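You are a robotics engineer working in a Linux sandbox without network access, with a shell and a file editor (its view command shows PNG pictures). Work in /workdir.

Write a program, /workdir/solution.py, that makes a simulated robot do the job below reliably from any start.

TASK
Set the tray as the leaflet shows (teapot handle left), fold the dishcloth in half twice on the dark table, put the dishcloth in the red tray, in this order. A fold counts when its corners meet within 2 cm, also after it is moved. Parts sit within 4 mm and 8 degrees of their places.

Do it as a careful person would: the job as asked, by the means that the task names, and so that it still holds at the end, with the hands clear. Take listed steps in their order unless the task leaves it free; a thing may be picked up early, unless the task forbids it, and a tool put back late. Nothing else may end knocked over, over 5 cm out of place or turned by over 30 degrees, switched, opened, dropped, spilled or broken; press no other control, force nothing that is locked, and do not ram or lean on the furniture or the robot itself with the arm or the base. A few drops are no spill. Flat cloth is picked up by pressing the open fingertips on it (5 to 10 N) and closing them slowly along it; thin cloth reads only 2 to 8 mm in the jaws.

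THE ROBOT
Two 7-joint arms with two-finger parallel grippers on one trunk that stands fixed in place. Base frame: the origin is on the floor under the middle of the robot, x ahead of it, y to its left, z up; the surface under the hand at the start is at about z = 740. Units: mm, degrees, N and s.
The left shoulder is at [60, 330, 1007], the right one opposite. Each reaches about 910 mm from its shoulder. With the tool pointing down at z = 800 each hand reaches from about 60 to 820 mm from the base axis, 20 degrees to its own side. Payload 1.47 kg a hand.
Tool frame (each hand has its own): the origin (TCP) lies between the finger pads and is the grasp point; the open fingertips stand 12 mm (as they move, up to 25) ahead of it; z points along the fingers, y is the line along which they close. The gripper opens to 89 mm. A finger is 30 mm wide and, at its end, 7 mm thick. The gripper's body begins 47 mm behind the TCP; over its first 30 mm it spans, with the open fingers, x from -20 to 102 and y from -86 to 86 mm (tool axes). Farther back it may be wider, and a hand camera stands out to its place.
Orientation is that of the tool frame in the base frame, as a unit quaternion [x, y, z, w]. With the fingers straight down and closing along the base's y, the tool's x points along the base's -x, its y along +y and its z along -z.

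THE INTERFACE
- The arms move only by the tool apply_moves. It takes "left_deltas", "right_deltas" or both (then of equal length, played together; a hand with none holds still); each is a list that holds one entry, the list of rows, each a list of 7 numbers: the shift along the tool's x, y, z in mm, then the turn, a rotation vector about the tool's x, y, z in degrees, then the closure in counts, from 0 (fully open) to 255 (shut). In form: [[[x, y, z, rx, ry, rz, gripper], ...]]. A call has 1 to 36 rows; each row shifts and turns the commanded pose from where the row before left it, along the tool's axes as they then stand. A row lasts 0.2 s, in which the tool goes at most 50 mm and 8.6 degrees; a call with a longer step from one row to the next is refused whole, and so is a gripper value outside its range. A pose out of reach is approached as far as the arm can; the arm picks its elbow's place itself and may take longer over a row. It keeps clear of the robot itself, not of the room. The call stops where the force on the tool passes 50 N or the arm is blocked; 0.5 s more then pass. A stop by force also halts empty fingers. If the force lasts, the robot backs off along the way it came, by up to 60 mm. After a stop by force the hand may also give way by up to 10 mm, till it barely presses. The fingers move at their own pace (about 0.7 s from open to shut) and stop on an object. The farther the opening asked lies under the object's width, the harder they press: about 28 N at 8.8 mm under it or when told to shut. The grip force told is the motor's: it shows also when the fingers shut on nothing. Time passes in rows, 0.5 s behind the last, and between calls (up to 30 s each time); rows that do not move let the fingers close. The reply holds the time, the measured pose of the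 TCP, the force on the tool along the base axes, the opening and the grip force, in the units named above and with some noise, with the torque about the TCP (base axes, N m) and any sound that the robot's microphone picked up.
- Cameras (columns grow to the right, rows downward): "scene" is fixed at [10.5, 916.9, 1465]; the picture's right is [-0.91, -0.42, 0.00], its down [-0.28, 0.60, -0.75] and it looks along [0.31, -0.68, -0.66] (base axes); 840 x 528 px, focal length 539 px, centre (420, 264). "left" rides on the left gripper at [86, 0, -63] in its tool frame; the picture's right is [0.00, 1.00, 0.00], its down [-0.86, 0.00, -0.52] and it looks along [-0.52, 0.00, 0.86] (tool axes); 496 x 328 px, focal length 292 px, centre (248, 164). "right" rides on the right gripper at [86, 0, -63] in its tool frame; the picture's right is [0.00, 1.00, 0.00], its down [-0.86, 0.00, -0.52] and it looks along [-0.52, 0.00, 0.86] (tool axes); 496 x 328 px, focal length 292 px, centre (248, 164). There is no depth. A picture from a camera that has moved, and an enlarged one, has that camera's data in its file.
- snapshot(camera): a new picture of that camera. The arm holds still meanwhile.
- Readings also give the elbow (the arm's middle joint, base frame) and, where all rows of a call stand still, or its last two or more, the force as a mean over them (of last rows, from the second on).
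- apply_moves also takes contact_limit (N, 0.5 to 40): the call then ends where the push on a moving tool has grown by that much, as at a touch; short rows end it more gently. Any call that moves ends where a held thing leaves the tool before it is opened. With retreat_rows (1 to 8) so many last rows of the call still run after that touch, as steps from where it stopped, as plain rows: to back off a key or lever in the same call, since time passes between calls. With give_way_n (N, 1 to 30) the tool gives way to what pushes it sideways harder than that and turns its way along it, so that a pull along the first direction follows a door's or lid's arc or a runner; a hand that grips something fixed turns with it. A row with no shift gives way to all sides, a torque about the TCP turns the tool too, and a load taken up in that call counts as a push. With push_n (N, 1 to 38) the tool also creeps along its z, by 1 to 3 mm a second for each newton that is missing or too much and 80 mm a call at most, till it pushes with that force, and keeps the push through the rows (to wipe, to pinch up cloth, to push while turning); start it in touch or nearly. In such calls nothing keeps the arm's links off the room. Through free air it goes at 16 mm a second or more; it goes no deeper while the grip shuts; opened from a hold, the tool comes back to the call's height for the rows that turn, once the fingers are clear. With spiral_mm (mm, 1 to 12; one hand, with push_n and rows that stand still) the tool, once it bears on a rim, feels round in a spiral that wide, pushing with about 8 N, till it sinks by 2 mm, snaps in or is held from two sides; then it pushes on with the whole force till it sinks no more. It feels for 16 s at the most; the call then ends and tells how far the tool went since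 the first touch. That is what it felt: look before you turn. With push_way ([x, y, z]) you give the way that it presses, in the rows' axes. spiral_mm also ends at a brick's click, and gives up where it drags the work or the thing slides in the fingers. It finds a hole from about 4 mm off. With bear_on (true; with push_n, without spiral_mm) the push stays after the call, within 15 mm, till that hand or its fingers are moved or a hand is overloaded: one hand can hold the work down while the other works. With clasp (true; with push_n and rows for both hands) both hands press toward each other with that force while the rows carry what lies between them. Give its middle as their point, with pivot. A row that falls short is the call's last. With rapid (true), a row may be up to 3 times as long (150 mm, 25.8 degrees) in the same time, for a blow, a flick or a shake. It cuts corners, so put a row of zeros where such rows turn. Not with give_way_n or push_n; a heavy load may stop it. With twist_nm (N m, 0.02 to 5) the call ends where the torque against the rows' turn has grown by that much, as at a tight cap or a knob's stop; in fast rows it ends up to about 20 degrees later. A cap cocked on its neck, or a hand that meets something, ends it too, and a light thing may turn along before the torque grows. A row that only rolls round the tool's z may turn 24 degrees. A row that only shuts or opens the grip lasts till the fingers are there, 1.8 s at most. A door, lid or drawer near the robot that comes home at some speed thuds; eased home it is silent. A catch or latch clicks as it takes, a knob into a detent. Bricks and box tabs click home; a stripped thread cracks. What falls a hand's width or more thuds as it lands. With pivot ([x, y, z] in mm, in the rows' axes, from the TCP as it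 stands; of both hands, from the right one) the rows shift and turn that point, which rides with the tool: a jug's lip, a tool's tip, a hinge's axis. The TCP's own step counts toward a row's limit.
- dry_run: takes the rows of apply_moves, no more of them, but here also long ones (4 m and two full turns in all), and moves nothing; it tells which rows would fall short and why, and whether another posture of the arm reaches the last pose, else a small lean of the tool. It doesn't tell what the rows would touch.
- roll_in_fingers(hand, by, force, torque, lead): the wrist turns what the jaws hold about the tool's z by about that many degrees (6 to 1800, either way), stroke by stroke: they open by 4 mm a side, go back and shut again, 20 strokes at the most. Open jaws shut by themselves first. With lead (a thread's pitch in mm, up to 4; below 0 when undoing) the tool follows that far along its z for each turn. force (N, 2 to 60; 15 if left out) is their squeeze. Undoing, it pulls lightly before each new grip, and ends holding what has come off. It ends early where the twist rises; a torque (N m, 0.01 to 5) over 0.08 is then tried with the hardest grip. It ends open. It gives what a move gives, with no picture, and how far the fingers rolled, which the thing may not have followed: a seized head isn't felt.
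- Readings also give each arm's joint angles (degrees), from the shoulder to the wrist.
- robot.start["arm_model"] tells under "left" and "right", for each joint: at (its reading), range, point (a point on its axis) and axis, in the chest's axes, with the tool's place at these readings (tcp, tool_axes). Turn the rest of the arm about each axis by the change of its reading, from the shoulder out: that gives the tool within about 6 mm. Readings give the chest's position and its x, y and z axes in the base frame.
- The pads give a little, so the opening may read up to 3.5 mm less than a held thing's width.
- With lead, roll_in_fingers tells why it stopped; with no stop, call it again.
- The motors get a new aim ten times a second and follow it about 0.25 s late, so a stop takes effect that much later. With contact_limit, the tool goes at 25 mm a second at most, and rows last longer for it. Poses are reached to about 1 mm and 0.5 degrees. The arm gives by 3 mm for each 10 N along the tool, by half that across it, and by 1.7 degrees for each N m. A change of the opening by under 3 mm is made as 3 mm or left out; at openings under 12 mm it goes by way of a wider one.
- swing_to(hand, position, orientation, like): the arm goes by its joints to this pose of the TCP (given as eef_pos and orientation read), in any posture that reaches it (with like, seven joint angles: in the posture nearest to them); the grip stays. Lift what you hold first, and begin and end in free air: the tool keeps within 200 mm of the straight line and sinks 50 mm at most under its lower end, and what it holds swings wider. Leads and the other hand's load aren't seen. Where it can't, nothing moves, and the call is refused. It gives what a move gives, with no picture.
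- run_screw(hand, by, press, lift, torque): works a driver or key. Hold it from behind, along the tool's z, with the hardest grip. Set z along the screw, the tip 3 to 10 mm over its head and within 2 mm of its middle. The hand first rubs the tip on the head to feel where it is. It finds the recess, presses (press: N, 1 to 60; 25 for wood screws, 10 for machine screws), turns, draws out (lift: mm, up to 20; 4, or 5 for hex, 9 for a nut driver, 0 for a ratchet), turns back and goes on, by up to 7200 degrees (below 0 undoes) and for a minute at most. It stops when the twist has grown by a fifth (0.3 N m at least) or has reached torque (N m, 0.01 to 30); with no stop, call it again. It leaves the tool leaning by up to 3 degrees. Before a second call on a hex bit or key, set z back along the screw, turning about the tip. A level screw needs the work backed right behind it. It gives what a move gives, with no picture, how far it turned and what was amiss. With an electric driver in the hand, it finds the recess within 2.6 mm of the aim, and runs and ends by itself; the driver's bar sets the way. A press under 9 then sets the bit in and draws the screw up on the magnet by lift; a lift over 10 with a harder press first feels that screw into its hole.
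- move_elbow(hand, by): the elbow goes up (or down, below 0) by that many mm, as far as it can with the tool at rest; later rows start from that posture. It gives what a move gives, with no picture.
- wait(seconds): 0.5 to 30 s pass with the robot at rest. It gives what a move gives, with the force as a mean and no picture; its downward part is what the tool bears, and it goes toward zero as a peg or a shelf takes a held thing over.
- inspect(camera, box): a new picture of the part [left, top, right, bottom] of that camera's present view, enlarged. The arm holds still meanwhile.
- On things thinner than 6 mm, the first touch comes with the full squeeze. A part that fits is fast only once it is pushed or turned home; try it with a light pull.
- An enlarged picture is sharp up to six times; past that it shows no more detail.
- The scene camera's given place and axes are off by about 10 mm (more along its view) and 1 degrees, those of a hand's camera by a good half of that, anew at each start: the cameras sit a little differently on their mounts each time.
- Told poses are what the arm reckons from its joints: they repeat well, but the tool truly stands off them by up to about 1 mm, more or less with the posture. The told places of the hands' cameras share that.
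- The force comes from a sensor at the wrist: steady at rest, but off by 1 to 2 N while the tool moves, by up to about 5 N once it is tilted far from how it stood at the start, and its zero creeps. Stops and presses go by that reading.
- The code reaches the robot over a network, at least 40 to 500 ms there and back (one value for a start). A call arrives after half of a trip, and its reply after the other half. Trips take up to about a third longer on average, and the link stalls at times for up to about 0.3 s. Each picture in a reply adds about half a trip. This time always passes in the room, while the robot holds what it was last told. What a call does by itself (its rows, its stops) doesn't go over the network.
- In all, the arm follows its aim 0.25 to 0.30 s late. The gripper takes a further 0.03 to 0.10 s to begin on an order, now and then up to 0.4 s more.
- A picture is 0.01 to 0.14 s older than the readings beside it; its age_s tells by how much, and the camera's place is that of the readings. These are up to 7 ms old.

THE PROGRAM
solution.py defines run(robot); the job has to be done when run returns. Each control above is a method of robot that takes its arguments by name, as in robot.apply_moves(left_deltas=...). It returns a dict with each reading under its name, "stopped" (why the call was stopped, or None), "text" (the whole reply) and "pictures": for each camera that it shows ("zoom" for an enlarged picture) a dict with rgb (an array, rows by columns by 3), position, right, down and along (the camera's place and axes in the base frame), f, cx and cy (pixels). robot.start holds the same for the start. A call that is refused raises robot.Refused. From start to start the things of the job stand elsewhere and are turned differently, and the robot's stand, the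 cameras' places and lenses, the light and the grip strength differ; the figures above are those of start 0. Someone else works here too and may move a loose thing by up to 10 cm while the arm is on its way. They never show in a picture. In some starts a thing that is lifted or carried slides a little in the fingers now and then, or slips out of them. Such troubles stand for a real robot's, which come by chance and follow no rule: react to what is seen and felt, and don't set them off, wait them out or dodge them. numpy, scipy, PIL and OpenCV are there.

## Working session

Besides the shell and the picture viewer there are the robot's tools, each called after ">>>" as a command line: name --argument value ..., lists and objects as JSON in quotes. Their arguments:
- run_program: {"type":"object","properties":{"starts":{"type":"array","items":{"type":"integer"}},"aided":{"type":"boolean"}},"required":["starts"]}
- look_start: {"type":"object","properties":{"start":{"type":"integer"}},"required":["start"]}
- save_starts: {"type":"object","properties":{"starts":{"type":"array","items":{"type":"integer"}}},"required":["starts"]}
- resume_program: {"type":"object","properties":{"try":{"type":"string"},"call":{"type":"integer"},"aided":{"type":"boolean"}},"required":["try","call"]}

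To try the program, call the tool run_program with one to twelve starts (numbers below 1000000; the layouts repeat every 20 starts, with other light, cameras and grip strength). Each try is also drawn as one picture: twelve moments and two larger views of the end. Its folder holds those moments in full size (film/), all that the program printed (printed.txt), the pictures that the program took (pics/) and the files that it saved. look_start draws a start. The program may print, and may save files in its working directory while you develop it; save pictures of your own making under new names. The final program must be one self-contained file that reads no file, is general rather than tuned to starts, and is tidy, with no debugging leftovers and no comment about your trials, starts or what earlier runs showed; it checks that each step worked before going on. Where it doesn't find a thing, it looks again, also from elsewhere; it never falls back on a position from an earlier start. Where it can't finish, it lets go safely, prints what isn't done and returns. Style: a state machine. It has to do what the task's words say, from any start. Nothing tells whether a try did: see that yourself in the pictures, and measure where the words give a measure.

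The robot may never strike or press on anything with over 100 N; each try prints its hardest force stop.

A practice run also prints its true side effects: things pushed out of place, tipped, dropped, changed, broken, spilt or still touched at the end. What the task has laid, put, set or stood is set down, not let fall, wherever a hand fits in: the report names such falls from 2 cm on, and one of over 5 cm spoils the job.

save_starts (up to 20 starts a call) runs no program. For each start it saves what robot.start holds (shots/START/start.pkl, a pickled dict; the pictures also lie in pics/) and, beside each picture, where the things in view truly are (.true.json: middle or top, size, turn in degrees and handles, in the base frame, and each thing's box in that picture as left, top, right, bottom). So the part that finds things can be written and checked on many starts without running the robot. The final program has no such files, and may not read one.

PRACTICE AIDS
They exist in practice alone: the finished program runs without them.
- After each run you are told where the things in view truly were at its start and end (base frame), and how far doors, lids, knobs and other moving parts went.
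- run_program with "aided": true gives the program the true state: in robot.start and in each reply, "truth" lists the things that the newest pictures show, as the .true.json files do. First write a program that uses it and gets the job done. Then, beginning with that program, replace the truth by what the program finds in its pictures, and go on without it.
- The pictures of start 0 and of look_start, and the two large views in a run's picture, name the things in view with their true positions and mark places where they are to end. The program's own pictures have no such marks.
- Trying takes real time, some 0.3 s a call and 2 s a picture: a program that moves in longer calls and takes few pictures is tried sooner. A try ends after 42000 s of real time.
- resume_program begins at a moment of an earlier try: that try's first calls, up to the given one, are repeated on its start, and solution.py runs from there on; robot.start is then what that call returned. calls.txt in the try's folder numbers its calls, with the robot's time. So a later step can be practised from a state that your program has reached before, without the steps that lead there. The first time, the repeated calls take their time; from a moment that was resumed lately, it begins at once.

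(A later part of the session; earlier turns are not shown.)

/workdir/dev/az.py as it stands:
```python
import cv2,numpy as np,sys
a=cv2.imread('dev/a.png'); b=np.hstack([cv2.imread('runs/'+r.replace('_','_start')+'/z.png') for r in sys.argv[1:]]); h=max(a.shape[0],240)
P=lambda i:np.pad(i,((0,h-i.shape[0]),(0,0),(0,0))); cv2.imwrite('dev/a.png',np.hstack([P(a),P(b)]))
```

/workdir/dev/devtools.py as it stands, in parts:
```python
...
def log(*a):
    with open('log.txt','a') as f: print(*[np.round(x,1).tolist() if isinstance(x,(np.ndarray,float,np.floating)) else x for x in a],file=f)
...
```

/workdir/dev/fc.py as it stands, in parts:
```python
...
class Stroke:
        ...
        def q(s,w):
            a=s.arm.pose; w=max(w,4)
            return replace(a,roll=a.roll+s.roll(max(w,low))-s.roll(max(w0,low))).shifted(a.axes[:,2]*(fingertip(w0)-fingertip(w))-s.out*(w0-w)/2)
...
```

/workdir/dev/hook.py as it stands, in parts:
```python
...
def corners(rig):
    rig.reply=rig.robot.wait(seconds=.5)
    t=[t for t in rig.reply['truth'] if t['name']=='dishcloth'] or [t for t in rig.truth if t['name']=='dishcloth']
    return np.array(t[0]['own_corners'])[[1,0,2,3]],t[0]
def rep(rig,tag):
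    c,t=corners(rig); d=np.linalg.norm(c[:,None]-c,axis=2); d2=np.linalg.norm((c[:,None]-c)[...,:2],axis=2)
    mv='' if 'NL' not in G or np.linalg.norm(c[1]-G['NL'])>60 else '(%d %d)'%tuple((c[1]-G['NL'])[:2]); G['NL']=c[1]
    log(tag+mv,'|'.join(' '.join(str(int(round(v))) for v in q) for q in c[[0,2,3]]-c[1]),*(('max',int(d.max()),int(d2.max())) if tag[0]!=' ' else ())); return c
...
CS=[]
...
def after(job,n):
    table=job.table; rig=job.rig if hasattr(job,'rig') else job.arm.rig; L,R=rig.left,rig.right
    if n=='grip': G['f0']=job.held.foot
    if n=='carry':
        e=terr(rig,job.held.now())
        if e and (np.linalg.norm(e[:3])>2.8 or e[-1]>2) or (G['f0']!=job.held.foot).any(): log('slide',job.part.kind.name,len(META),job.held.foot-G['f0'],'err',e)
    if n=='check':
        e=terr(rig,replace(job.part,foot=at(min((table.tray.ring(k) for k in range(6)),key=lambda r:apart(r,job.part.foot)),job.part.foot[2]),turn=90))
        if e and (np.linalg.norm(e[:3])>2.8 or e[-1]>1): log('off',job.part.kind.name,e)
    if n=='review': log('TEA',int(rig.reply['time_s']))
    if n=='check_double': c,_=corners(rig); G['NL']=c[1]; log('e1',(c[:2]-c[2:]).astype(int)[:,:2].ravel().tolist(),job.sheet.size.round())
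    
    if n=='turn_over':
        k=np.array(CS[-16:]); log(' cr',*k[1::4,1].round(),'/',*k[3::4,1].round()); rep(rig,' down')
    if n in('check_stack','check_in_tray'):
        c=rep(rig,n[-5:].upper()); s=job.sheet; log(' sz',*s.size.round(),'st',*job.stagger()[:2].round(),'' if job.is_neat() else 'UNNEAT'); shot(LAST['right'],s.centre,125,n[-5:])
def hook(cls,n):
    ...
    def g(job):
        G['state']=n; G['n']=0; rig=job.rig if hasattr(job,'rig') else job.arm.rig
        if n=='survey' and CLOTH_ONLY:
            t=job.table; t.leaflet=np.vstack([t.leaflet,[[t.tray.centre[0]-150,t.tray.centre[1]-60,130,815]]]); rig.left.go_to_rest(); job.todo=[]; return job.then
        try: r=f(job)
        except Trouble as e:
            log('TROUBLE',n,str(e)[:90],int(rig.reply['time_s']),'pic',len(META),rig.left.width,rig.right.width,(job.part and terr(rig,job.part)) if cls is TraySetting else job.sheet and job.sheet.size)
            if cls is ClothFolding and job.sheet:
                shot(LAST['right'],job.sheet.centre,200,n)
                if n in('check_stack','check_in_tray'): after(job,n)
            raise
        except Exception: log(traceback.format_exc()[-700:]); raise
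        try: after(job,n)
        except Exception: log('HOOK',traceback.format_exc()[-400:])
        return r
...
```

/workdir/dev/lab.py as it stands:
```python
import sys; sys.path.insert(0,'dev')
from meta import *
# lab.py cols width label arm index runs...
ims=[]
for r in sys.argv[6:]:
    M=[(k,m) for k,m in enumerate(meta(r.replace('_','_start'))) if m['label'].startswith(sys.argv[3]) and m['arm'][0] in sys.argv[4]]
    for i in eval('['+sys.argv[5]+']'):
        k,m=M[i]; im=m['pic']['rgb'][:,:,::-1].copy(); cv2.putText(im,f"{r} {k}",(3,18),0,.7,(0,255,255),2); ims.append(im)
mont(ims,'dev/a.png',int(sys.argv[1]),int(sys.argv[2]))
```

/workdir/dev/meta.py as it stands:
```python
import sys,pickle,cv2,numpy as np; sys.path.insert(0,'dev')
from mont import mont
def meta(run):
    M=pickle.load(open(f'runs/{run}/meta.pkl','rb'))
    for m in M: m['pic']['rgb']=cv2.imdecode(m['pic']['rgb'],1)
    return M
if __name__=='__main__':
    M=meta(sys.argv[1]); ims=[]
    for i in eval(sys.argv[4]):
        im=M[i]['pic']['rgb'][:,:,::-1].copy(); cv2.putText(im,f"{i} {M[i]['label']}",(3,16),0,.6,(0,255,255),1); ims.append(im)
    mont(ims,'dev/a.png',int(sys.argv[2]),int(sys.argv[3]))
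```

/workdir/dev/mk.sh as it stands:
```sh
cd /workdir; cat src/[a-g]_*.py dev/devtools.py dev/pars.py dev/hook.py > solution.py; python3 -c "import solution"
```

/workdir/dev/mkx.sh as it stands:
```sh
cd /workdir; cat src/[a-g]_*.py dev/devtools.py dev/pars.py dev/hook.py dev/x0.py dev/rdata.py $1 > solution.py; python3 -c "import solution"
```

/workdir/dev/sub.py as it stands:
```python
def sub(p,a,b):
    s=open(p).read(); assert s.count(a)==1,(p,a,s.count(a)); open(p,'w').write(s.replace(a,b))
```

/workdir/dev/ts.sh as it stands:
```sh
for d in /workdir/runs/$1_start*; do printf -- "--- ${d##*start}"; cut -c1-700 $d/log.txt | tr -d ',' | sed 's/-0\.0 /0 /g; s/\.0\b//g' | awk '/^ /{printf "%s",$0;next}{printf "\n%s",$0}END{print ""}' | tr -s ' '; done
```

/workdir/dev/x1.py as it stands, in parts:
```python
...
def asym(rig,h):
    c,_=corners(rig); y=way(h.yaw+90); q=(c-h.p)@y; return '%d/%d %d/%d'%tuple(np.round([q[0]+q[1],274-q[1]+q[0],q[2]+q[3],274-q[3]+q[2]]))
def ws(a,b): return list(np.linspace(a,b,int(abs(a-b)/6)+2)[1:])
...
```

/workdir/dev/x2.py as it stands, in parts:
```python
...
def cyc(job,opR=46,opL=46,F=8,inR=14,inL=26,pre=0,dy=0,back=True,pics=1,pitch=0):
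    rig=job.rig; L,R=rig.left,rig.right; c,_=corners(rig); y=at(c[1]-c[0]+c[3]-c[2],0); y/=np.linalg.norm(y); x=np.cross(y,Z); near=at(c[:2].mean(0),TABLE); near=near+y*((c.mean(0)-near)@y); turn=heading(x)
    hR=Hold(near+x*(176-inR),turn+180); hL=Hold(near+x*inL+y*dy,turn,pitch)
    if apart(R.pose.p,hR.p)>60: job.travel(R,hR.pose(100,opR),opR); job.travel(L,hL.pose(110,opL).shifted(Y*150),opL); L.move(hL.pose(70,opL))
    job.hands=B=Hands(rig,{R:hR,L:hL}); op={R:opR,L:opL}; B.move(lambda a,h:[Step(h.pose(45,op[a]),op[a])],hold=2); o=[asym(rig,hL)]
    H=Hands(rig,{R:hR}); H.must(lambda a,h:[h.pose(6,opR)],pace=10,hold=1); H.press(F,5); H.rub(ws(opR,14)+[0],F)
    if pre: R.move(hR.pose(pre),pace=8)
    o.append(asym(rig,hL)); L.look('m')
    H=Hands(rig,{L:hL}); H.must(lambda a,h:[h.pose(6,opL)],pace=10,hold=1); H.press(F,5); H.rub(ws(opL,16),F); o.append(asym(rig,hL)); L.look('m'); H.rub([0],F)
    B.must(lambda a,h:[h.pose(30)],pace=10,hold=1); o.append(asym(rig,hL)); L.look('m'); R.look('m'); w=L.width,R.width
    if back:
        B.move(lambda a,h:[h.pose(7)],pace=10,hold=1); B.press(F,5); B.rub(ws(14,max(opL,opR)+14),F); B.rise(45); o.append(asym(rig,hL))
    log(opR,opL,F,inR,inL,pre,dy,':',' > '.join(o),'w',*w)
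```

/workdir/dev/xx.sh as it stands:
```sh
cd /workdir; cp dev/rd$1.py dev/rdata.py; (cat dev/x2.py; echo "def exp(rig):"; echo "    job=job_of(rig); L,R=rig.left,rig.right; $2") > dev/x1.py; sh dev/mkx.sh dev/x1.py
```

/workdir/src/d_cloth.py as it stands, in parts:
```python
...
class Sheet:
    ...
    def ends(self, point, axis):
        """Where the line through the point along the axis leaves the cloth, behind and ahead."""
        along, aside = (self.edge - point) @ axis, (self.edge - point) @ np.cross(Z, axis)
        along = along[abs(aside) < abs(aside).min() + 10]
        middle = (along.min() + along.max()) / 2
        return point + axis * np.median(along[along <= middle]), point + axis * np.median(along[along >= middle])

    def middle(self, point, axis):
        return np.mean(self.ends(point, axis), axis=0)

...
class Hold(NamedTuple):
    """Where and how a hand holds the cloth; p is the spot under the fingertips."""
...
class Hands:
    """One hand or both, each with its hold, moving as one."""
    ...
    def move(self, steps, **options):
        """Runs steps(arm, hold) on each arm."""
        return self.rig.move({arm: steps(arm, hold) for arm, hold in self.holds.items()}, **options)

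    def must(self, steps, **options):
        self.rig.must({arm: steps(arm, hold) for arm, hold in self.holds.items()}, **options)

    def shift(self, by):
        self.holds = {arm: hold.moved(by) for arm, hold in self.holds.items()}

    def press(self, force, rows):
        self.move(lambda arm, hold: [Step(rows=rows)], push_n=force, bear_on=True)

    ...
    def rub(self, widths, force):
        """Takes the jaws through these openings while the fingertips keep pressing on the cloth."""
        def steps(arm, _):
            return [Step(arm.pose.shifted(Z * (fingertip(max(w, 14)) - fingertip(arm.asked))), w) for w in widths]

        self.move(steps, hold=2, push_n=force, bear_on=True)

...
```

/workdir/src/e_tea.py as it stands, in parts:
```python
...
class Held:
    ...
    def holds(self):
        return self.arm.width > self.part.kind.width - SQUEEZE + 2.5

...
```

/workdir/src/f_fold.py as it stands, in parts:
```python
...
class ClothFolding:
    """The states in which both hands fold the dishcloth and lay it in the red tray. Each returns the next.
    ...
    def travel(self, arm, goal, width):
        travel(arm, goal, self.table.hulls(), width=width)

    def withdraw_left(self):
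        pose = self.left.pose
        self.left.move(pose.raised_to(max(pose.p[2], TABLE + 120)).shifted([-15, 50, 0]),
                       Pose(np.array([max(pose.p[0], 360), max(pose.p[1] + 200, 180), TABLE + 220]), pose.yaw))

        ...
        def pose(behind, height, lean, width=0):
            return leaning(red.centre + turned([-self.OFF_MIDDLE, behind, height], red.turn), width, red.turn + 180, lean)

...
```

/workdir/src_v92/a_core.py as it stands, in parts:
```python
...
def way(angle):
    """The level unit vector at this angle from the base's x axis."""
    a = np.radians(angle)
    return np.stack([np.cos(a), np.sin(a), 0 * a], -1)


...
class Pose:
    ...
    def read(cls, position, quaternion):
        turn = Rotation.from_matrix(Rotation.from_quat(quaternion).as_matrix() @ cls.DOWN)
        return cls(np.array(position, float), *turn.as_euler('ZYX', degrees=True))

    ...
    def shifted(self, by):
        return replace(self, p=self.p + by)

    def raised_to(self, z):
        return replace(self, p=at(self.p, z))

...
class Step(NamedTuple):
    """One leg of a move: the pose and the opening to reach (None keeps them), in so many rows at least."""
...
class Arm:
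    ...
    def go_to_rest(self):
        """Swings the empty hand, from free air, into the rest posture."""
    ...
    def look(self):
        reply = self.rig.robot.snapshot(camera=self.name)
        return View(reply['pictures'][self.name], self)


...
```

View /workdir/dev/a.png

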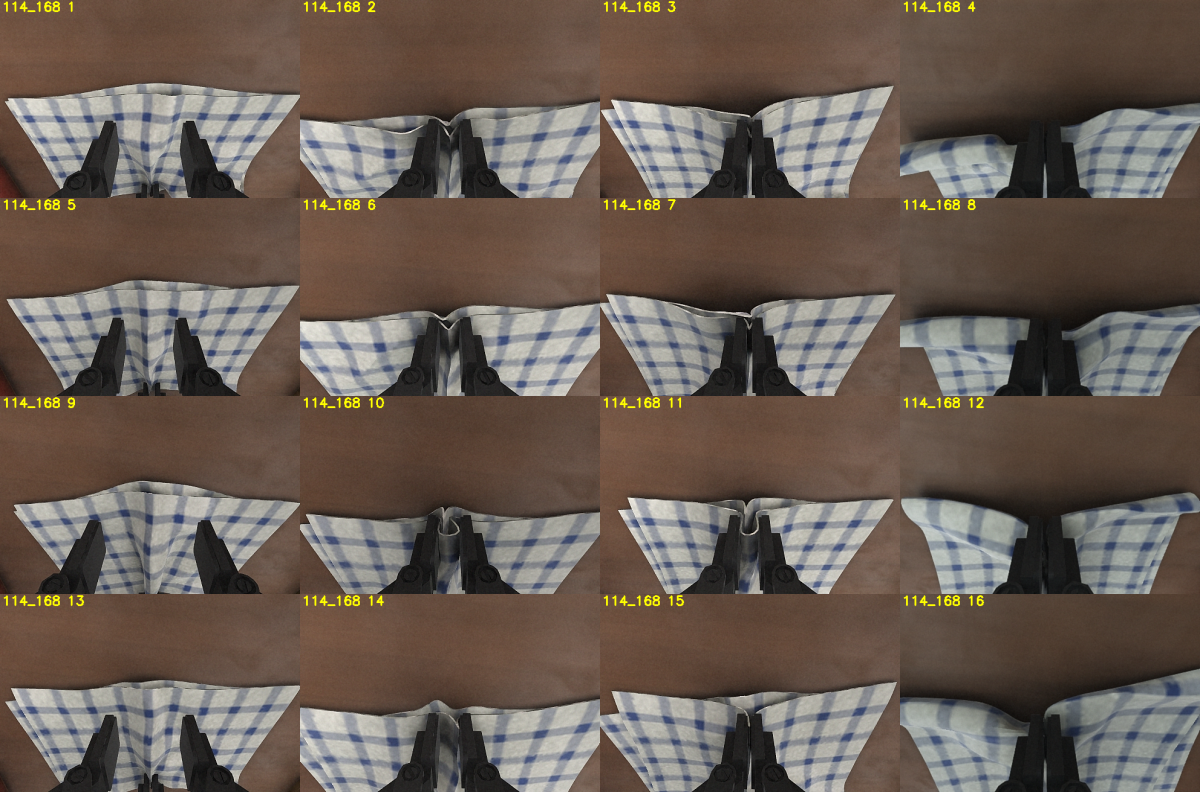

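```bash
cd /workdir; cp -r src src_v101; cat > dev/pars.py <<'E'
CLOTH_ONLY=True
PARS=[{}]
OPR,OPL,FP,INR,INL=46,46,8,12,26
def asym(rig,h):
    c,_=corners(rig); y=way(h.yaw+90); q=(c-h.p)@y; return '%d/%d %d/%d'%tuple(np.round([q[0]+q[1],274-q[1]+q[0],q[2]+q[3],274-q[3]+q[2]]))
def ws(a,b): return list(np.linspace(a,b,int(abs(a-b)/6)+2)[1:])
def take_edge(self):
    rig=self.rig; L,R=rig.left,rig.right; s=self.sheet; near,far=s.ends(s.centre,s.x)
    hR=Hold(s.middle(far-s.x*INR,s.y),s.turn+180); hL=Hold(s.middle(near+s.x*INL,s.y),s.turn)
    self.travel(R,hR.pose(100,OPR),OPR); self.travel(L,hL.pose(110,OPL).shifted(Y*150),OPL); L.move(hL.pose(70,OPL)); o=[asym(rig,hL)]
    self.hands=B=Hands(rig,{R:hR,L:hL})
    for arm,op in ((R,OPR),(L,OPL)):
        H=Hands(rig,{arm:B.holds[arm]}); H.must(lambda a,h:[h.pose(40,op)]); H.must(lambda a,h:[h.pose(6,op)],pace=10,hold=1); H.press(FP,5); H.rub(ws(op,14)+[0],FP); L.look('m')
    B.must(lambda a,h:[h.pose(30)],pace=10,hold=1); o.append(asym(rig,hL)); L.look('m'); R.look('m'); log(' ',' > '.join(o),'w',L.width,R.width)
    return self.turn_over
def turn_over(self):
    rig=self.rig; H=self.hands; s=self.sheet; length=s.size[1]/2-27; y=s.y; run=y*(1.15*length+25); H.shift(-y*40)
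    H.must(lambda a,h:[a.pose.raised_to(h.pose(length+15).p[2]),h.pose(length+15,0,run)],pace=20,hold=4); rep(rig,' hang'); rig.left.look('m')
    H.must(lambda a,h:[h.pose(length-15,0,run-y*40),h.pose(10)],pace=18,hold=1); rig.left.look('m')
    H.move(lambda a,h:[Step(width=25),Step(rows=2),a.pose.shifted([0,-25,12]),a.pose.shifted([0,-30,80])],pace=15)
    self.withdraw_left(); self.sheet.centre=s.centre+y*25
    return self.check_stack
ClothFolding.take_edge=take_edge; ClothFolding.turn_over=turn_over
E
python3 - <<'E'
exec(open('dev/sub.py').read())
p='dev/hook.py'
sub(p,"t=job.table; t.leaflet=np.vstack([t.leaflet,[[t.tray.centre[0]-150,t.tray.centre[1]-60,130,815]]]); rig.left.go_to_rest()","t=job.table; hl=t.hulls; t.hulls=lambda *a,**k:hl(*a,**k)+[np.array([[t.tray.centre[0]-150,t.tray.centre[1]-60,130,815]])]; rig.left.go_to_rest()")
sub(p,"    if n=='turn_over':\n","    if n=='turn_over' and CS:\n")
E
grep -n "def hulls" -A6 src/e_tea.py; sh dev/mk.sh
```

```text
32:    def hulls(self, *but):
33-        things = [self.tray, self.red_tray, self.leaflet] + [part for part in self.parts if part not in but]
34-        return np.vstack([np.zeros(4)] + [thing.hull() for thing in things if thing])
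35-
36-    def on_ring(self, index):
37-        """The parts that are set on this ring, from the bottom up."""
38-        return sorted((part for part in self.parts if part.placed and apart(part.foot, self.tray.ring(index)) < 15),
```

```bash
cd /workdir; python3 - <<'E'
exec(open('dev/sub.py').read())
sub('dev/hook.py',"hl(*a,**k)+[np.array([[t.tray.centre[0]-150,t.tray.centre[1]-60,130,815]])]","np.vstack([hl(*a,**k),[[t.tray.centre[0]-150,t.tray.centre[1]-60,130,815]]])")
E
sh dev/mk.sh
```

```text
(no output)
```

>>> run_program --starts '[172,173,174,175,176,178]' --aided true

```text
start 172: the program ran to its end; ended at 426 s after 192 calls; force stops 0; side effects: none; picture: runs/115_start172/film.png
truly, at the start (base frame, mm): clay teapot middle [309.0, 374.0, 772.0], turned -1.0 degrees; tea strainer middle [246.0, 189.0, 758.0], turned 69.0 degrees; teapot lid middle [267.0, 101.0, 756.0], turned 89.0 degrees; green tea caddy middle [342.0, 191.0, 775.0], turned 100.0 degrees; caddy lid middle [350.0, 109.0, 750.0], turned 85.0 degrees; tasting cup middle [435.0, 468.0, 765.0], turned 103.0 degrees; tasting cup middle [453.0, 573.0, 765.0], turned -117.0 degrees; tasting cup middle [639.0, 484.0, 765.0], turned 52.0 degrees; dishcloth middle [370.0, -79.0, 741.0], its own corners [[199.0, 69.0, 741.0], [191.0, -205.0, 741.0], [533.0, -221.0, 741.0], [541.0, 53.0, 742.0]], 100% lying open; dark table top [530.0, 50.0, 740.0], turned -90.0 degrees; towel basket top [400.0, -350.0, 745.0], turned -90.0 degrees; bamboo tea tray middle [485.0, 275.0, 748.0], turned -90.0 degrees; red tray middle [400.0, -350.0, 755.0], turned -90.0 degrees; tea tray leaflet middle [752.0, 202.0, 873.0], turned -87.0 degrees
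truly, at the end (base frame, mm): clay teapot middle [309.0, 374.0, 772.0], turned -1.0 degrees; tea strainer middle [246.0, 189.0, 758.0], turned 69.0 degrees; teapot lid middle [267.0, 101.0, 756.0], turned 89.0 degrees; green tea caddy middle [342.0, 191.0, 775.0], turned 100.0 degrees; caddy lid middle [350.0, 109.0, 750.0], turned 85.0 degrees; tasting cup middle [265.0, 505.0, 765.0], turned 41.0 degrees; tasting cup middle [435.0, 468.0, 765.0], turned 103.0 degrees; tasting cup middle [453.0, 573.0, 765.0], turned -117.0 degrees; tasting cup middle [639.0, 484.0, 765.0], turned 52.0 degrees; dishcloth middle [424.0, -38.0, 754.0], its own corners [[332.0, 30.0, 741.0], [335.0, -2.0, 741.0], [457.0, -54.0, 741.0], [377.0, 36.0, 741.0]], 31% lying open; dark table top [530.0, 50.0, 740.0], turned -90.0 degrees; towel basket top [400.0, -350.0, 745.0], turned -90.0 degrees; bamboo tea tray middle [485.0, 275.0, 748.0], turned -90.0 degrees; red tray middle [400.0, -350.0, 755.0], turned -90.0 degrees; tea tray leaflet middle [752.0, 202.0, 873.0], turned -87.0 degrees
take_stack: the dishcloth is not where it was
take_stack: the dishcloth is not where it was
take_stack: the dishcloth is not where it was
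take_stack: the dishcloth is not where it was
take_stack: the dishcloth is not where it was
take_stack: the fingers did not get hold of the folded dishcloth
take_stack: the fingers did not get hold of the folded dishcloth
Not done: the second fold's corners do not meet; the dishcloth is not in the red tray.

start 173: the program ran to its end; ended at 448 s after 197 calls; force stops 0; side effects: none; picture: runs/115_start173/film.png
truly, at the start (base frame, mm): clay teapot middle [390.0, 189.0, 772.0], turned 8.0 degrees; tea strainer middle [340.0, 51.0, 758.0], turned 86.0 degrees; teapot lid middle [352.0, -31.0, 756.0], turned 77.0 degrees; green tea caddy middle [459.0, 329.0, 775.0], turned 45.0 degrees; caddy lid middle [443.0, -57.0, 750.0], turned 99.0 degrees; tasting cup middle [448.0, 44.0, 765.0], turned -40.0 degrees; tasting cup middle [720.0, 437.0, 765.0], turned 57.0 degrees; tasting cup middle [565.0, 303.0, 765.0], turned 85.0 degrees; tasting cup middle [360.0, 340.0, 765.0], turned -176.0 degrees; dishcloth middle [511.0, -225.0, 741.0], its own corners [[339.0, -79.0, 741.0], [333.0, -352.0, 741.0], [676.0, -365.0, 741.0], [681.0, -92.0, 742.0]], 100% lying open; dark table top [630.0, -100.0, 740.0], turned -90.0 degrees; towel basket top [500.0, -500.0, 745.0], turned -90.0 degrees; bamboo tea tray middle [585.0, 125.0, 748.0], turned -90.0 degrees; tea tray leaflet middle [807.0, 31.0, 873.0], turned -84.0 degrees
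truly, at the end (base frame, mm): clay teapot middle [390.0, 189.0, 772.0], turned 8.0 degrees; tea strainer middle [340.0, 51.0, 758.0], turned 86.0 degrees; teapot lid middle [352.0, -31.0, 756.0], turned 77.0 degrees; green tea caddy middle [459.0, 329.0, 775.0], turned 45.0 degrees; caddy lid middle [426.0, -59.0, 750.0], turned 102.0 degrees; tasting cup middle [448.0, 44.0, 765.0], turned -40.0 degrees; tasting cup middle [720.0, 437.0, 765.0], turned 57.0 degrees; tasting cup middle [565.0, 303.0, 765.0], turned 85.0 degrees; tasting cup middle [360.0, 340.0, 765.0], turned -176.0 degrees; dishcloth middle [441.0, -168.0, 747.0], its own corners [[360.0, -39.0, 757.0], [392.0, -304.0, 741.0], [398.0, -305.0, 741.0], [369.0, -43.0, 754.0]], 43% lying open; dark table top [630.0, -100.0, 740.0], turned -90.0 degrees; towel basket top [500.0, -500.0, 745.0], turned -90.0 degrees; red tray middle [500.0, -500.0, 755.0], turned -90.0 degrees; red end cap middle [500.0, 685.0, 753.0], turned 90.0 degrees; orange offer flag middle [580.0, 700.0, 773.0], turned -90.0 degrees; red end cap middle [500.0, 740.0, 753.0], turned 90.0 degrees
lay_double: a move did not get through (the move fell short)
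take_edge: a move did not get through (the move fell short)
take_edge: a move did not get through (the move fell short)
take_edge: a move did not get through (the move fell short)
take_edge: a move did not get through (the move fell short)
assess: the dishcloth was not seen whole
assess: the dishcloth was not seen whole
assess: the dishcloth was not seen whole
Not done: the second fold's corners do not meet; the dishcloth is not in the red tray.

start 174: the program ran to its end; ended at 343 s after 161 calls; force stops 0; side effects: none; picture: runs/115_start174/film.png
truly, at the start (base frame, mm): clay teapot middle [271.0, 303.0, 772.0], turned 4.0 degrees; tea strainer middle [247.0, 175.0, 758.0], turned 94.0 degrees; teapot lid middle [251.0, 65.0, 756.0], turned 104.0 degrees; green tea caddy middle [336.0, 170.0, 775.0], turned 93.0 degrees; caddy lid middle [352.0, 73.0, 750.0], turned 79.0 degrees; tasting cup middle [304.0, 457.0, 765.0], turned 5.0 degrees; tasting cup middle [396.0, 458.0, 765.0], turned 99.0 degrees; tasting cup middle [493.0, 534.0, 765.0], turned 172.0 degrees; tasting cup middle [624.0, 448.0, 765.0], turned 69.0 degrees; dishcloth middle [389.0, -141.0, 741.0], its own corners [[216.0, 5.0, 741.0], [211.0, -268.0, 741.0], [554.0, -279.0, 741.0], [559.0, -6.0, 742.0]], 100% lying open; dark table top [530.0, 0.0, 740.0], turned -90.0 degrees; towel basket top [400.0, -400.0, 745.0], turned -90.0 degrees; bamboo tea tray middle [485.0, 225.0, 748.0], turned -90.0 degrees; tea tray leaflet middle [719.0, 121.0, 873.0], turned -100.0 degrees; red tray middle [400.0, -400.0, 755.0], turned -90.0 degrees
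truly, at the end (base frame, mm): clay teapot middle [271.0, 303.0, 772.0], turned 4.0 degrees; tea strainer middle [247.0, 175.0, 758.0], turned 94.0 degrees; teapot lid middle [251.0, 65.0, 756.0], turned 104.0 degrees; green tea caddy middle [336.0, 170.0, 775.0], turned 93.0 degrees; caddy lid middle [352.0, 73.0, 750.0], turned 79.0 degrees; tasting cup middle [304.0, 457.0, 765.0], turned 5.0 degrees; tasting cup middle [396.0, 458.0, 765.0], turned 99.0 degrees; tasting cup middle [493.0, 534.0, 765.0], turned 172.0 degrees; tasting cup middle [624.0, 448.0, 765.0], turned 69.0 degrees; dishcloth middle [388.0, -123.0, 745.0], its own corners [[299.0, -4.0, 743.0], [304.0, -231.0, 742.0], [310.0, -239.0, 741.0], [308.0, -6.0, 741.0]], 43% lying open; dark table top [530.0, 0.0, 740.0], turned -90.0 degrees; towel basket top [400.0, -400.0, 745.0], turned -90.0 degrees; red tray middle [400.0, -400.0, 755.0], turned -90.0 degrees; bamboo tea tray middle [485.0, 225.0, 748.0], turned -90.0 degrees
turn_over: a move did not get through (the move fell short)
check_double: the first fold's corners do not meet
check_double: the first fold's corners do not meet
check_double: the first fold's corners do not meet
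check_double: the first fold's corners do not meet
check_double: the first fold's corners do not meet
check_double: the first fold's corners do not meet
check_double: the first fold's corners do not meet
Not done: the first fold's corners do not meet; the second fold's corners do not meet; the dishcloth is not in the red tray.

start 175: the program ran to its end; ended at 444 s after 206 calls; force stops 0; side effects: none; picture: runs/115_start175/film.png
truly, at the start (base frame, mm): clay teapot middle [361.0, 380.0, 772.0], turned 1.0 degrees; tea strainer middle [326.0, 255.0, 758.0], turned 90.0 degrees; teapot lid middle [287.0, 166.0, 756.0], turned 92.0 degrees; green tea caddy middle [311.0, 520.0, 775.0], turned 139.0 degrees; caddy lid middle [401.0, 169.0, 750.0], turned 104.0 degrees; tasting cup middle [461.0, 614.0, 765.0], turned -47.0 degrees; tasting cup middle [621.0, 515.0, 765.0], turned 72.0 degrees; tasting cup middle [395.0, 517.0, 765.0], turned 165.0 degrees; tasting cup middle [562.0, 624.0, 765.0], turned 100.0 degrees; dishcloth middle [487.0, -35.0, 741.0], its own corners [[323.0, 120.0, 741.0], [302.0, -152.0, 741.0], [644.0, -184.0, 741.0], [664.0, 89.0, 742.0]], 100% lying open; dark table top [580.0, 100.0, 740.0], turned -90.0 degrees; red end cap middle [450.0, 885.0, 753.0], turned 90.0 degrees; red tray middle [450.0, -300.0, 755.0], turned -90.0 degrees; red end cap middle [450.0, 940.0, 753.0], turned 90.0 degrees; orange offer flag middle [530.0, 900.0, 773.0], turned -90.0 degrees; bamboo tea tray middle [535.0, 325.0, 748.0], turned -90.0 degrees
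truly, at the end (base frame, mm): clay teapot middle [361.0, 380.0, 772.0], turned 1.0 degrees; tea strainer middle [326.0, 255.0, 758.0], turned 90.0 degrees; teapot lid middle [287.0, 166.0, 756.0], turned 92.0 degrees; green tea caddy middle [311.0, 520.0, 775.0], turned 139.0 degrees; caddy lid middle [401.0, 169.0, 750.0], turned 104.0 degrees; tasting cup middle [461.0, 614.0, 765.0], turned -47.0 degrees; tasting cup middle [621.0, 515.0, 765.0], turned 72.0 degrees; tasting cup middle [395.0, 517.0, 765.0], turned 165.0 degrees; tasting cup middle [562.0, 624.0, 765.0], turned 100.0 degrees; dishcloth middle [436.0, -1.0, 751.0], its own corners [[325.0, 61.0, 741.0], [349.0, 57.0, 741.0], [436.0, -21.0, 741.0], [455.0, 122.0, 741.0]], 35% lying open; dark table top [580.0, 100.0, 740.0], turned -90.0 degrees; towel basket top [450.0, -300.0, 745.0], turned -90.0 degrees; bamboo tea tray middle [535.0, 325.0, 748.0], turned -90.0 degrees; red tray middle [450.0, -300.0, 755.0], turned -90.0 degrees; tea tray leaflet middle [782.0, 252.0, 873.0], turned -87.0 degrees
take_stack: the dishcloth is not where it was
take_stack: the dishcloth is not where it was
take_stack: the dishcloth is not where it was
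take_stack: the dishcloth is not where it was
take_stack: the dishcloth is not where it was
take_stack: the dishcloth is not where it was
take_stack: the dishcloth is not where it was
take_stack: the dishcloth is not where it was
Not done: the second fold's corners do not meet; the dishcloth is not in the red tray.

start 176: the program ran to its end; ended at 366 s after 161 calls; force stops 0; side effects: none; picture: runs/115_start176/film.png
truly, at the start (base frame, mm): clay teapot middle [411.0, 280.0, 772.0], turned -1.0 degrees; tea strainer middle [344.0, 159.0, 758.0], turned 100.0 degrees; teapot lid middle [352.0, 78.0, 756.0], turned 87.0 degrees; green tea caddy middle [447.0, 143.0, 775.0], turned 93.0 degrees; caddy lid middle [433.0, 55.0, 750.0], turned 81.0 degrees; tasting cup middle [353.0, 433.0, 765.0], turned 66.0 degrees; tasting cup middle [582.0, 520.0, 765.0], turned -10.0 degrees; tasting cup middle [582.0, 414.0, 765.0], turned -98.0 degrees; tasting cup middle [445.0, 468.0, 765.0], turned -119.0 degrees; dishcloth middle [528.0, -133.0, 741.0], its own corners [[346.0, 1.0, 741.0], [359.0, -272.0, 741.0], [702.0, -261.0, 741.0], [689.0, 12.0, 742.0]], 100% lying open; dark table top [630.0, 0.0, 740.0], turned -90.0 degrees; towel basket top [500.0, -400.0, 745.0], turned -90.0 degrees; bamboo tea tray middle [585.0, 225.0, 748.0], turned -90.0 degrees; red tray middle [500.0, -400.0, 755.0], turned -90.0 degrees
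truly, at the end (base frame, mm): clay teapot middle [411.0, 280.0, 772.0], turned -1.0 degrees; tea strainer middle [344.0, 159.0, 758.0], turned 100.0 degrees; teapot lid middle [352.0, 78.0, 756.0], turned 87.0 degrees; green tea caddy middle [447.0, 143.0, 775.0], turned 93.0 degrees; caddy lid middle [433.0, 55.0, 750.0], turned 81.0 degrees; tasting cup middle [353.0, 433.0, 765.0], turned 66.0 degrees; tasting cup middle [582.0, 520.0, 765.0], turned -10.0 degrees; tasting cup middle [582.0, 414.0, 765.0], turned -98.0 degrees; tasting cup middle [445.0, 468.0, 765.0], turned -119.0 degrees; dishcloth middle [407.0, -117.0, 746.0], its own corners [[326.0, 9.0, 743.0], [321.0, -216.0, 742.0], [324.0, -225.0, 741.0], [334.0, 5.0, 741.0]], 45% lying open; dark table top [630.0, 0.0, 740.0], turned -90.0 degrees; towel basket top [500.0, -400.0, 745.0], turned -90.0 degrees; red tray middle [500.0, -400.0, 755.0], turned -90.0 degrees; bamboo tea tray middle [585.0, 225.0, 748.0], turned -90.0 degrees
turn_over: a move did not get through (the move fell short)
check_double: the first fold's corners do not meet
check_double: the first fold's corners do not meet
check_double: the first fold's corners do not meet
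check_double: the first fold's corners do not meet
check_double: the first fold's corners do not meet
check_double: the first fold's corners do not meet
check_double: the first fold's corners do not meet
Not done: the first fold's corners do not meet; the second fold's corners do not meet; the dishcloth is not in the red tray.

start 178: the program ran to its end; ended at 310 s after 135 calls; force stops 0; side effects: none; picture: runs/115_start178/film.png
truly, at the start (base frame, mm): clay teapot middle [393.0, 223.0, 772.0], turned -93.0 degrees; tea strainer middle [355.0, 73.0, 758.0], turned 76.0 degrees; teapot lid middle [366.0, -45.0, 756.0], turned 94.0 degrees; green tea caddy middle [455.0, 119.0, 775.0], turned 0.0 degrees; caddy lid middle [442.0, -32.0, 750.0], turned 90.0 degrees; tasting cup middle [500.0, 327.0, 765.0], turned 2.0 degrees; tasting cup middle [337.0, 438.0, 765.0], turned -24.0 degrees; tasting cup middle [567.0, 440.0, 765.0], turned 68.0 degrees; tasting cup middle [484.0, 415.0, 765.0], turned -104.0 degrees; dishcloth middle [469.0, -234.0, 741.0], its own corners [[301.0, -83.0, 741.0], [287.0, -356.0, 741.0], [630.0, -379.0, 741.0], [643.0, -105.0, 742.0]], 100% lying open; dark table top [630.0, -100.0, 740.0], turned -90.0 degrees; towel basket top [500.0, -500.0, 745.0], turned -90.0 degrees; bamboo tea tray middle [585.0, 125.0, 748.0], turned -90.0 degrees
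truly, at the end (base frame, mm): clay teapot middle [393.0, 223.0, 772.0], turned -93.0 degrees; tea strainer middle [355.0, 73.0, 758.0], turned 76.0 degrees; teapot lid middle [366.0, -45.0, 756.0], turned 94.0 degrees; green tea caddy middle [455.0, 119.0, 775.0], turned 0.0 degrees; caddy lid middle [439.0, -30.0, 750.0], turned 88.0 degrees; tasting cup middle [500.0, 327.0, 765.0], turned 2.0 degrees; tasting cup middle [337.0, 438.0, 765.0], turned -24.0 degrees; tasting cup middle [567.0, 440.0, 765.0], turned 68.0 degrees; tasting cup middle [484.0, 415.0, 765.0], turned -104.0 degrees; dishcloth middle [413.0, -168.0, 745.0], its own corners [[339.0, -37.0, 788.0], [322.0, -294.0, 741.0], [329.0, -299.0, 741.0], [346.0, -42.0, 782.0]], 51% lying open; dark table top [630.0, -100.0, 740.0], turned -90.0 degrees; towel basket top [500.0, -500.0, 745.0], turned -90.0 degrees; red tray middle [500.0, -500.0, 755.0], turned -90.0 degrees; red end cap middle [500.0, 685.0, 753.0], turned 90.0 degrees; orange offer flag middle [580.0, 700.0, 773.0], turned -90.0 degrees; red end cap middle [500.0, 740.0, 753.0], turned 90.0 degrees
check_double: the first fold's corners do not meet
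check_double: the first fold's corners do not meet
check_double: the first fold's corners do not meet
check_double: the first fold's corners do not meet
check_double: the first fold's corners do not meet
check_double: the first fold's corners do not meet
check_double: the first fold's corners do not meet
Not done: the first fold's corners do not meet; the second fold's corners do not meet; the dishcloth is not in the red tray.
```

```bash
cd /workdir; sh dev/ts.sh 115
```

```text
--- 172
e1 [-5 1 -13 1] [178 284] 0/0 -1/0 > 0/49 -25/18 w 2.3 2 hang(6 -24) 21 -10 -2|144 -106 -12|58 -24 -12
STOP 153 the move fell short [('right' [465 -134 815] [-34 20 60 131 -27 42 47]) ('left' [331 -126 806] [36 26 25 113 -15 44 -111])] ['left hand out of reach approached as far as the arm can: row 7 (row 7: the arm would meet the other arm; short by 8 mm and 0 degrees)']
STACK(11 -44) 12 -31 -4|135 -67 -4|54 26 -4 max 150 150 sz 164 148 st -46 -21 UNNEAT
TROUBLE take_stack the dishcloth is not where it was 167 pic 23 24.6 34.3 [163.9 147.6]
STACK(0 0) 12 -31 -4|135 -67 -4|54 26 -4 max 150 150 sz 163 150 st -44 -22 UNNEAT
TROUBLE take_stack the dishcloth is not where it was 207 pic 30 88.5 33.9 [163.1 150.3]
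STACK(0 0) 12 -31 -4|135 -67 -4|54 26 -4 max 150 150 sz 164 150 st -45 -22 UNNEAT
TROUBLE take_stack the dishcloth is not where it was 246 pic 37 88.5 34.3 [163.7 149.5]
STACK(0 0) 12 -31 -4|135 -67 -4|54 26 -4 max 150 150 sz 163 150 st -44 -22 UNNEAT
TROUBLE take_stack the dishcloth is not where it was 285 pic 44 88.5 33.5 [163.2 149.9]
STACK(0 0) 12 -31 -4|135 -67 -4|54 26 -4 max 150 150 sz 163 151 st -44 -22 UNNEAT
TROUBLE take_stack the dishcloth is not where it was 324 pic 51 88.5 33.5 [163.5 150.7]
STACK(0 0) 12 -31 -4|135 -67 -4|54 26 -4 max 150 150 sz 163 150 st -44 -22 UNNEAT
TROUBLE take_stack the fingers did not get hold of the folded dishcloth 370 pic 58 88.5 0 [162.7 150]
STACK(7 13) 6 -33 0|128 -77 0|47 12 0 max 149 149 sz 163 146 st -43 -19 UNNEAT
TROUBLE take_stack the fingers did not get hold of the folded dishcloth 418 pic 65 88.5 0 [163 146.4]
--- 173
STOP 99.6 the move fell short [('right' [475 -286 774] [-44 17 48 139 -25 31 114]) ('left' [479 -58 787] [22 35 23 104 -18 45 -35])] []
TROUBLE lay_double a move did not get through (the move fell short) 99 pic 13 2.5 2.8 [355 282.6]
e1 [-5 3 -8 -2] [175 290]
STOP 144 the move fell short [('left' [349 -138 841] [42 24 18 108 -9 49 -114])] ['left hand out of reach approached as far as the arm can: row 4 (row 4: the arm would meet the other arm; short by 27 mm and 0 degrees)']
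STOP 159.4 the move fell short [('left' [349 -146 829] [43 27 18 106 -10 48 -113])] ['left hand out of reach approached as far as the arm can: row 1 (row 1: the arm would meet the other arm; short by 9 mm and 0 degrees)']
TROUBLE take_edge a move did not get through (the move fell short) 159 pic 19 45.5 3.2 [175.4 289.9]
e1 [-5 2 -8 1] [176 285]
STOP 207.4 the move fell short [('left' [356 -87 856] [37 17 18 116 -7 49 -118])] ['left hand out of reach approached as far as the arm can: row 2 (row 2: the arm would meet the other arm; short by 7 mm and 0 degrees)']
STOP 222.4 the move fell short [('left' [357 -94 852] [38 18 18 115 -8 48 -117])] ['left hand out of reach approached as far as the arm can: row 1 (row 1: the arm would meet the other arm; short by 24 mm and 0 degrees)']
TROUBLE take_edge a move did not get through (the move fell short) 222 pic 25 46.5 3.5 [176.1 284.8]
e1 [-5 2 -6 -3] [176 280]
STOP 269.9 the move fell short [('left' [365 -129 844] [40 25 18 107 -10 50 -114])] ['left hand out of reach approached as far as the arm can: row 4 (row 4: the arm would meet the other arm; short by 39 mm and 0 degrees)']
STOP 280.2 the move fell short [('left' [365 -142 831] [41 28 18 105 -11 49 -112])] ['left hand out of reach approached as far as the arm can: row 1 (row 1: the arm would meet the other arm; short by 9 mm and 0 degrees)']
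TROUBLE take_edge a move did not get through (the move fell short) 280 pic 31 46 8.5 [176.2 280.5]
e1 [-5 4 -10 2] [183 278]
STOP 326.8 the move fell short [('left' [374 -117 850] [37 23 20 108 -10 50 -110])] ['left hand out of reach approached as far as the arm can: row 3 (row 3: the arm would meet the other arm; short by 25 mm and 0 degrees)']
STOP 341.8 the move fell short [('left' [374 -123 846] [38 24 20 107 -11 50 -110])] ['left hand out of reach approached as far as the arm can: row 1 (row 1: the arm would meet the other arm; short by 32 mm and 0 degrees)']
TROUBLE take_edge a move did not get through (the move fell short) 341 pic 37 45.5 6.8 [183.5 277.7]
TROUBLE assess the dishcloth was not seen whole 381 pic 43 88.5 88.8 [173.2 175.4]
TROUBLE assess the dishcloth was not seen whole 412 pic 49 88.5 88.8 [173.3 176]
TROUBLE assess the dishcloth was not seen whole 443 pic 55 88.5 88.8 [173.3 175.2]
--- 174
e1 [-5 3 -10 4] [174 281]
STOP 114 the move fell short [('left' [327 -94 840] [29 18 30 119 -12 46 -114])] ['left hand out of reach approached as far as the arm can: row 4 (row 4: the arm would meet the other arm; short by 24 mm and 0 degrees)'] 4/0 -3/1 > 7/49 -4/42 w 5.2 1.9
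STOP 144.4 the move fell short [('right' [457 -124 808] [-30 20 57 132 -26 40 48]) ('left' [326 -116 796] [44 24 16 116 -10 41 -115])] ['left hand out of reach approached as far as the arm can: row 1 (row 1: the arm would meet the other arm; short by 10 mm and 0 degrees)']
TROUBLE turn_over a move did not get through (the move fell short) 144 pic 18 5.2 1.9 [173.6 280.5]
TROUBLE check_double the first fold's corners do not meet 179 pic 23 88.8 88.3 [173 240]
TROUBLE check_double the first fold's corners do not meet 206 pic 28 88.8 88.3 [174 241]
TROUBLE check_double the first fold's corners do not meet 233 pic 33 88.8 88.3 [173 240]
TROUBLE check_double the first fold's corners do not meet 264 pic 39 88.8 88.3 [174.1 238.3]
TROUBLE check_double the first fold's corners do not meet 289 pic 44 88.8 88.3 [173 240]
TROUBLE check_double the first fold's corners do not meet 312 pic 49 88.8 88.3 [173 241]
TROUBLE check_double the first fold's corners do not meet 338 pic 54 88.8 88.3 [173 240]
--- 175
e1 [-3 4 -8 4] [180 288] 4/0 -4/0 > 7/47 -11/17 w 2.3 2.3 hang(3 -22) 12 -8 0|110 -96 -11|61 22 -11
STACK(0 -45) 24 -4 0|111 -82 0|130 61 0 max 144 144 sz 179 148 st -9 12 
TROUBLE take_stack the dishcloth is not where it was 173 pic 24 24.4 34.1 [178.9 148.1]
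STACK(0 0) 24 -4 0|111 -82 0|130 61 0 max 144 144 sz 213 210 st -13 17 UNNEAT
TROUBLE take_stack the dishcloth is not where it was 213 pic 31 88.4 33.5 [213.2 209.9]
STACK(0 0) 24 -4 0|111 -82 0|130 61 0 max 144 144 sz 213 209 st -13 17 UNNEAT
TROUBLE take_stack the dishcloth is not where it was 251 pic 38 88.4 34.1 [212.8 208.9]
STACK(0 0) 24 -4 0|111 -82 0|130 61 0 max 144 144 sz 215 208 st -10 12 UNNEAT
TROUBLE take_stack the dishcloth is not where it was 289 pic 45 88.4 33.5 [214.8 207.8]
STACK(0 0) 24 -4 0|111 -82 0|130 61 0 max 144 144 sz 213 210 st -13 17 UNNEAT
TROUBLE take_stack the dishcloth is not where it was 325 pic 52 88.4 34.5 [212.8 209.8]
STACK(0 0) 24 -4 0|111 -82 0|130 61 0 max 144 144 sz 212 209 st -13 17 UNNEAT
TROUBLE take_stack the dishcloth is not where it was 363 pic 59 88.4 34.1 [212.2 208.9]
STACK(0 0) 24 -4 0|111 -82 0|130 61 0 max 144 144 sz 213 210 st -13 17 UNNEAT
TROUBLE take_stack the dishcloth is not where it was 401 pic 66 88.4 33.5 [212.8 209.8]
STACK(0 0) 24 -4 0|111 -82 0|130 61 0 max 144 144 sz 212 210 st -13 16 UNNEAT
TROUBLE take_stack the dishcloth is not where it was 437 pic 73 88.4 33.5 [212.3 209.9]
--- 176
e1 [-2 4 -10 4] [178 287]
STOP 119.8 the move fell short [('left' [347 -97 838] [27 20 31 116 -14 46 -114])] ['left hand out of reach approached as far as the arm can: row 4 (row 4: the arm would meet the other arm; short by 16 mm and 0 degrees)'] 4/1 -4/1 > 7/56 -6/49 w 4.4 2
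STOP 150.6 the move fell short [('right' [481 -119 808] [-24 24 52 126 -27 43 46]) ('left' [345 -110 797] [60 24 -3 115 2 41 -125])] ['left hand out of reach approached as far as the arm can: row 1 (row 1: the arm would meet the other arm; short by 10 mm and 0 degrees)']
TROUBLE turn_over a move did not get through (the move fell short) 150 pic 18 4.4 2 [178 287]
STOP 156.1 the move fell short [('left' [344 -110 848] [59 19 -2 114 2 48 -125]) ('right' [481 -118 861] [-36 20 65 124 -23 50 43])] ['left hand out of reach approached as far as the arm can: row 4 (row 4: the arm would meet the other arm; short by 11 mm and 0 degrees)']
TROUBLE check_double the first fold's corners do not meet 187 pic 23 88.9 88.9 [182 244.1]
TROUBLE check_double the first fold's corners do not meet 215 pic 28 88.9 88.9 [182 244.3]
TROUBLE check_double the first fold's corners do not meet 246 pic 34 88.9 88.9 [182.9 242.5]
TROUBLE check_double the first fold's corners do not meet 272 pic 39 88.9 88.9 [182 244.3]
TROUBLE check_double the first fold's corners do not meet 300 pic 44 88.9 88.9 [181.9 243.5]
TROUBLE check_double the first fold's corners do not meet 329 pic 49 88.9 88.9 [181.9 244.3]
TROUBLE check_double the first fold's corners do not meet 357 pic 54 88.9 88.9 [181.9 244.3]
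--- 178
TROUBLE check_double the first fold's corners do not meet 117 pic 14 25.7 88.9 [175.2 313.5]
TROUBLE check_double the first fold's corners do not meet 148 pic 20 88.9 88.9 [175.7 314.5]
TROUBLE check_double the first fold's corners do not meet 180 pic 26 88.9 88.9 [175.6 313.9]
TROUBLE check_double the first fold's corners do not meet 211 pic 32 88.9 88.9 [175.9 314.5]
TROUBLE check_double the first fold's corners do not meet 240 pic 38 88.9 88.9 [176 313.9]
TROUBLE check_double the first fold's corners do not meet 271 pic 44 88.9 88.9 [176 314]
TROUBLE check_double the first fold's corners do not meet 304 pic 50 88.9 88.9 [175.5 314.7]
```

```bash
cd /workdir; cp dev/pars.py dev/mid_pars.py; printf 'CLOTH_ONLY=False\nPARS=[{}]\nPATIENCE=3\n' > dev/pars.py
python3 - <<'E'
exec(open('dev/sub.py').read())
sub('dev/x2.py',"hR=Hold(near+x*(176-inR),turn+180)","hR=Hold(near+x*(176-inR),turn+180,-6)")
E
sh dev/xx.sh 168 "s=job.measure(job.sheet.centre,340,3); cyc(job,60,46,inL=20,back=False); lay2(job,s,-35,16)"
```

```text
(no output)
```

>>> resume_program --try "101_start168" --call 213 --aided true

```text
start 168: the program ran to its end; ended at 420 s after 37 calls; force stops 0; side effects: none; picture: runs/116_start168/film.png
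truly, at the start (base frame, mm): clay teapot middle [324.0, 327.0, 772.0], turned -3.0 degrees; tea strainer middle [302.0, 192.0, 758.0], turned 75.0 degrees; teapot lid middle [299.0, 106.0, 756.0], turned 96.0 degrees; green tea caddy middle [401.0, 210.0, 775.0], turned 91.0 degrees; caddy lid middle [417.0, 93.0, 750.0], turned -84.0 degrees; tasting cup middle [323.0, 465.0, 765.0], turned 72.0 degrees; tasting cup middle [492.0, 542.0, 765.0], turned -27.0 degrees; tasting cup middle [629.0, 555.0, 765.0], turned 134.0 degrees; tasting cup middle [429.0, 456.0, 765.0], turned -8.0 degrees; dishcloth middle [425.0, -88.0, 741.0], its own corners [[251.0, 57.0, 741.0], [248.0, -217.0, 741.0], [591.0, -227.0, 741.0], [594.0, 47.0, 742.0]], 100% lying open; dark table top [580.0, 50.0, 740.0], turned -90.0 degrees; towel basket top [450.0, -350.0, 745.0], turned -90.0 degrees; bamboo tea tray middle [535.0, 275.0, 748.0], turned -90.0 degrees; tea tray leaflet middle [762.0, 263.0, 873.0], turned -84.0 degrees
truly, at the end (base frame, mm): clay teapot middle [581.0, 321.0, 780.0], turned 179.0 degrees; teapot lid middle [569.0, 296.0, 823.0], turned 135.0 degrees; green tea caddy middle [575.0, 188.0, 783.0], turned 71.0 degrees; caddy lid middle [575.0, 188.0, 814.0], turned -114.0 degrees; tasting cup middle [482.0, 244.0, 773.0], turned -77.0 degrees; tasting cup middle [482.0, 308.0, 773.0], turned 73.0 degrees; tasting cup middle [483.0, 372.0, 773.0], turned 145.0 degrees; tasting cup middle [483.0, 180.0, 773.0], turned -48.0 degrees; dishcloth middle [417.0, -110.0, 749.0], its own corners [[339.0, -25.0, 741.0], [341.0, -74.0, 741.0], [340.0, -47.0, 741.0], [345.0, -32.0, 741.0]], 27% lying open; dark table top [580.0, 50.0, 740.0], turned -90.0 degrees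; towel basket top [450.0, -350.0, 745.0], turned -90.0 degrees; bamboo tea tray middle [535.0, 275.0, 748.0], turned -90.0 degrees; red tray middle [450.0, -350.0, 755.0], turned -90.0 degrees; tea tray leaflet middle [762.0, 263.0, 873.0], turned -84.0 degrees
```

```bash
cd /workdir; sh dev/ts.sh 116; python3 dev/lab.py 3 300 m lr '*range(6)' 116_168; python3 dev/az.py 116_168
```

```text
--- 168
60 46 8 14 20 0 0 : 3/0 -3/2 > -2/5 -11/6 > -8/41 -16/29 > 5/54 -3/44 w 3.1 3.9
hang 1 -34 7|1 -28 -7|5 -10 0 max 34 34
laid(-9 -56) 8 -47 -1|5 -21 -1|7 -5 -1 max 47 47
REL(7 -5) 2 -49 0|1 -22 0|6 -7 0 max 49 49
```

View /workdir/dev/a.png

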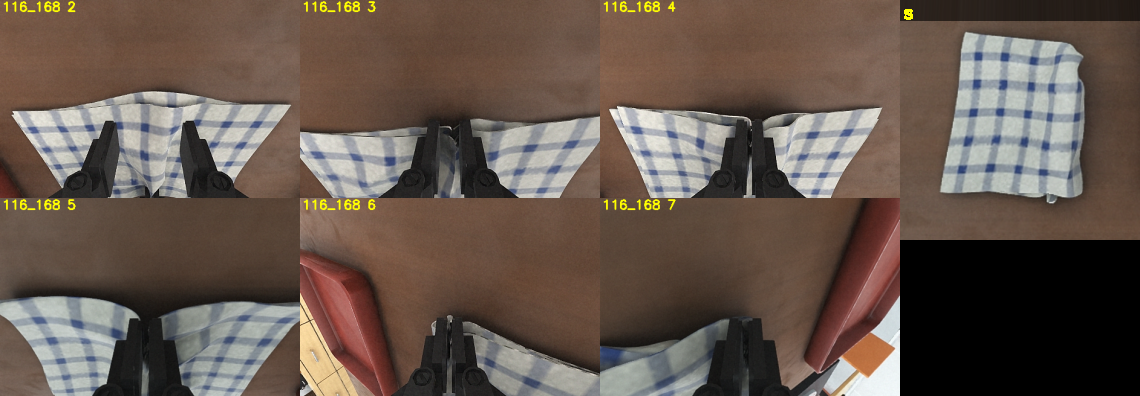

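```bash
cd /workdir; sh dev/xx.sh 168 "s=job.measure(job.sheet.centre,340,3); cyc(job,60,46,inL=20,back=False); lay2(job,s,35,16)"
```

```text
(no output)
```

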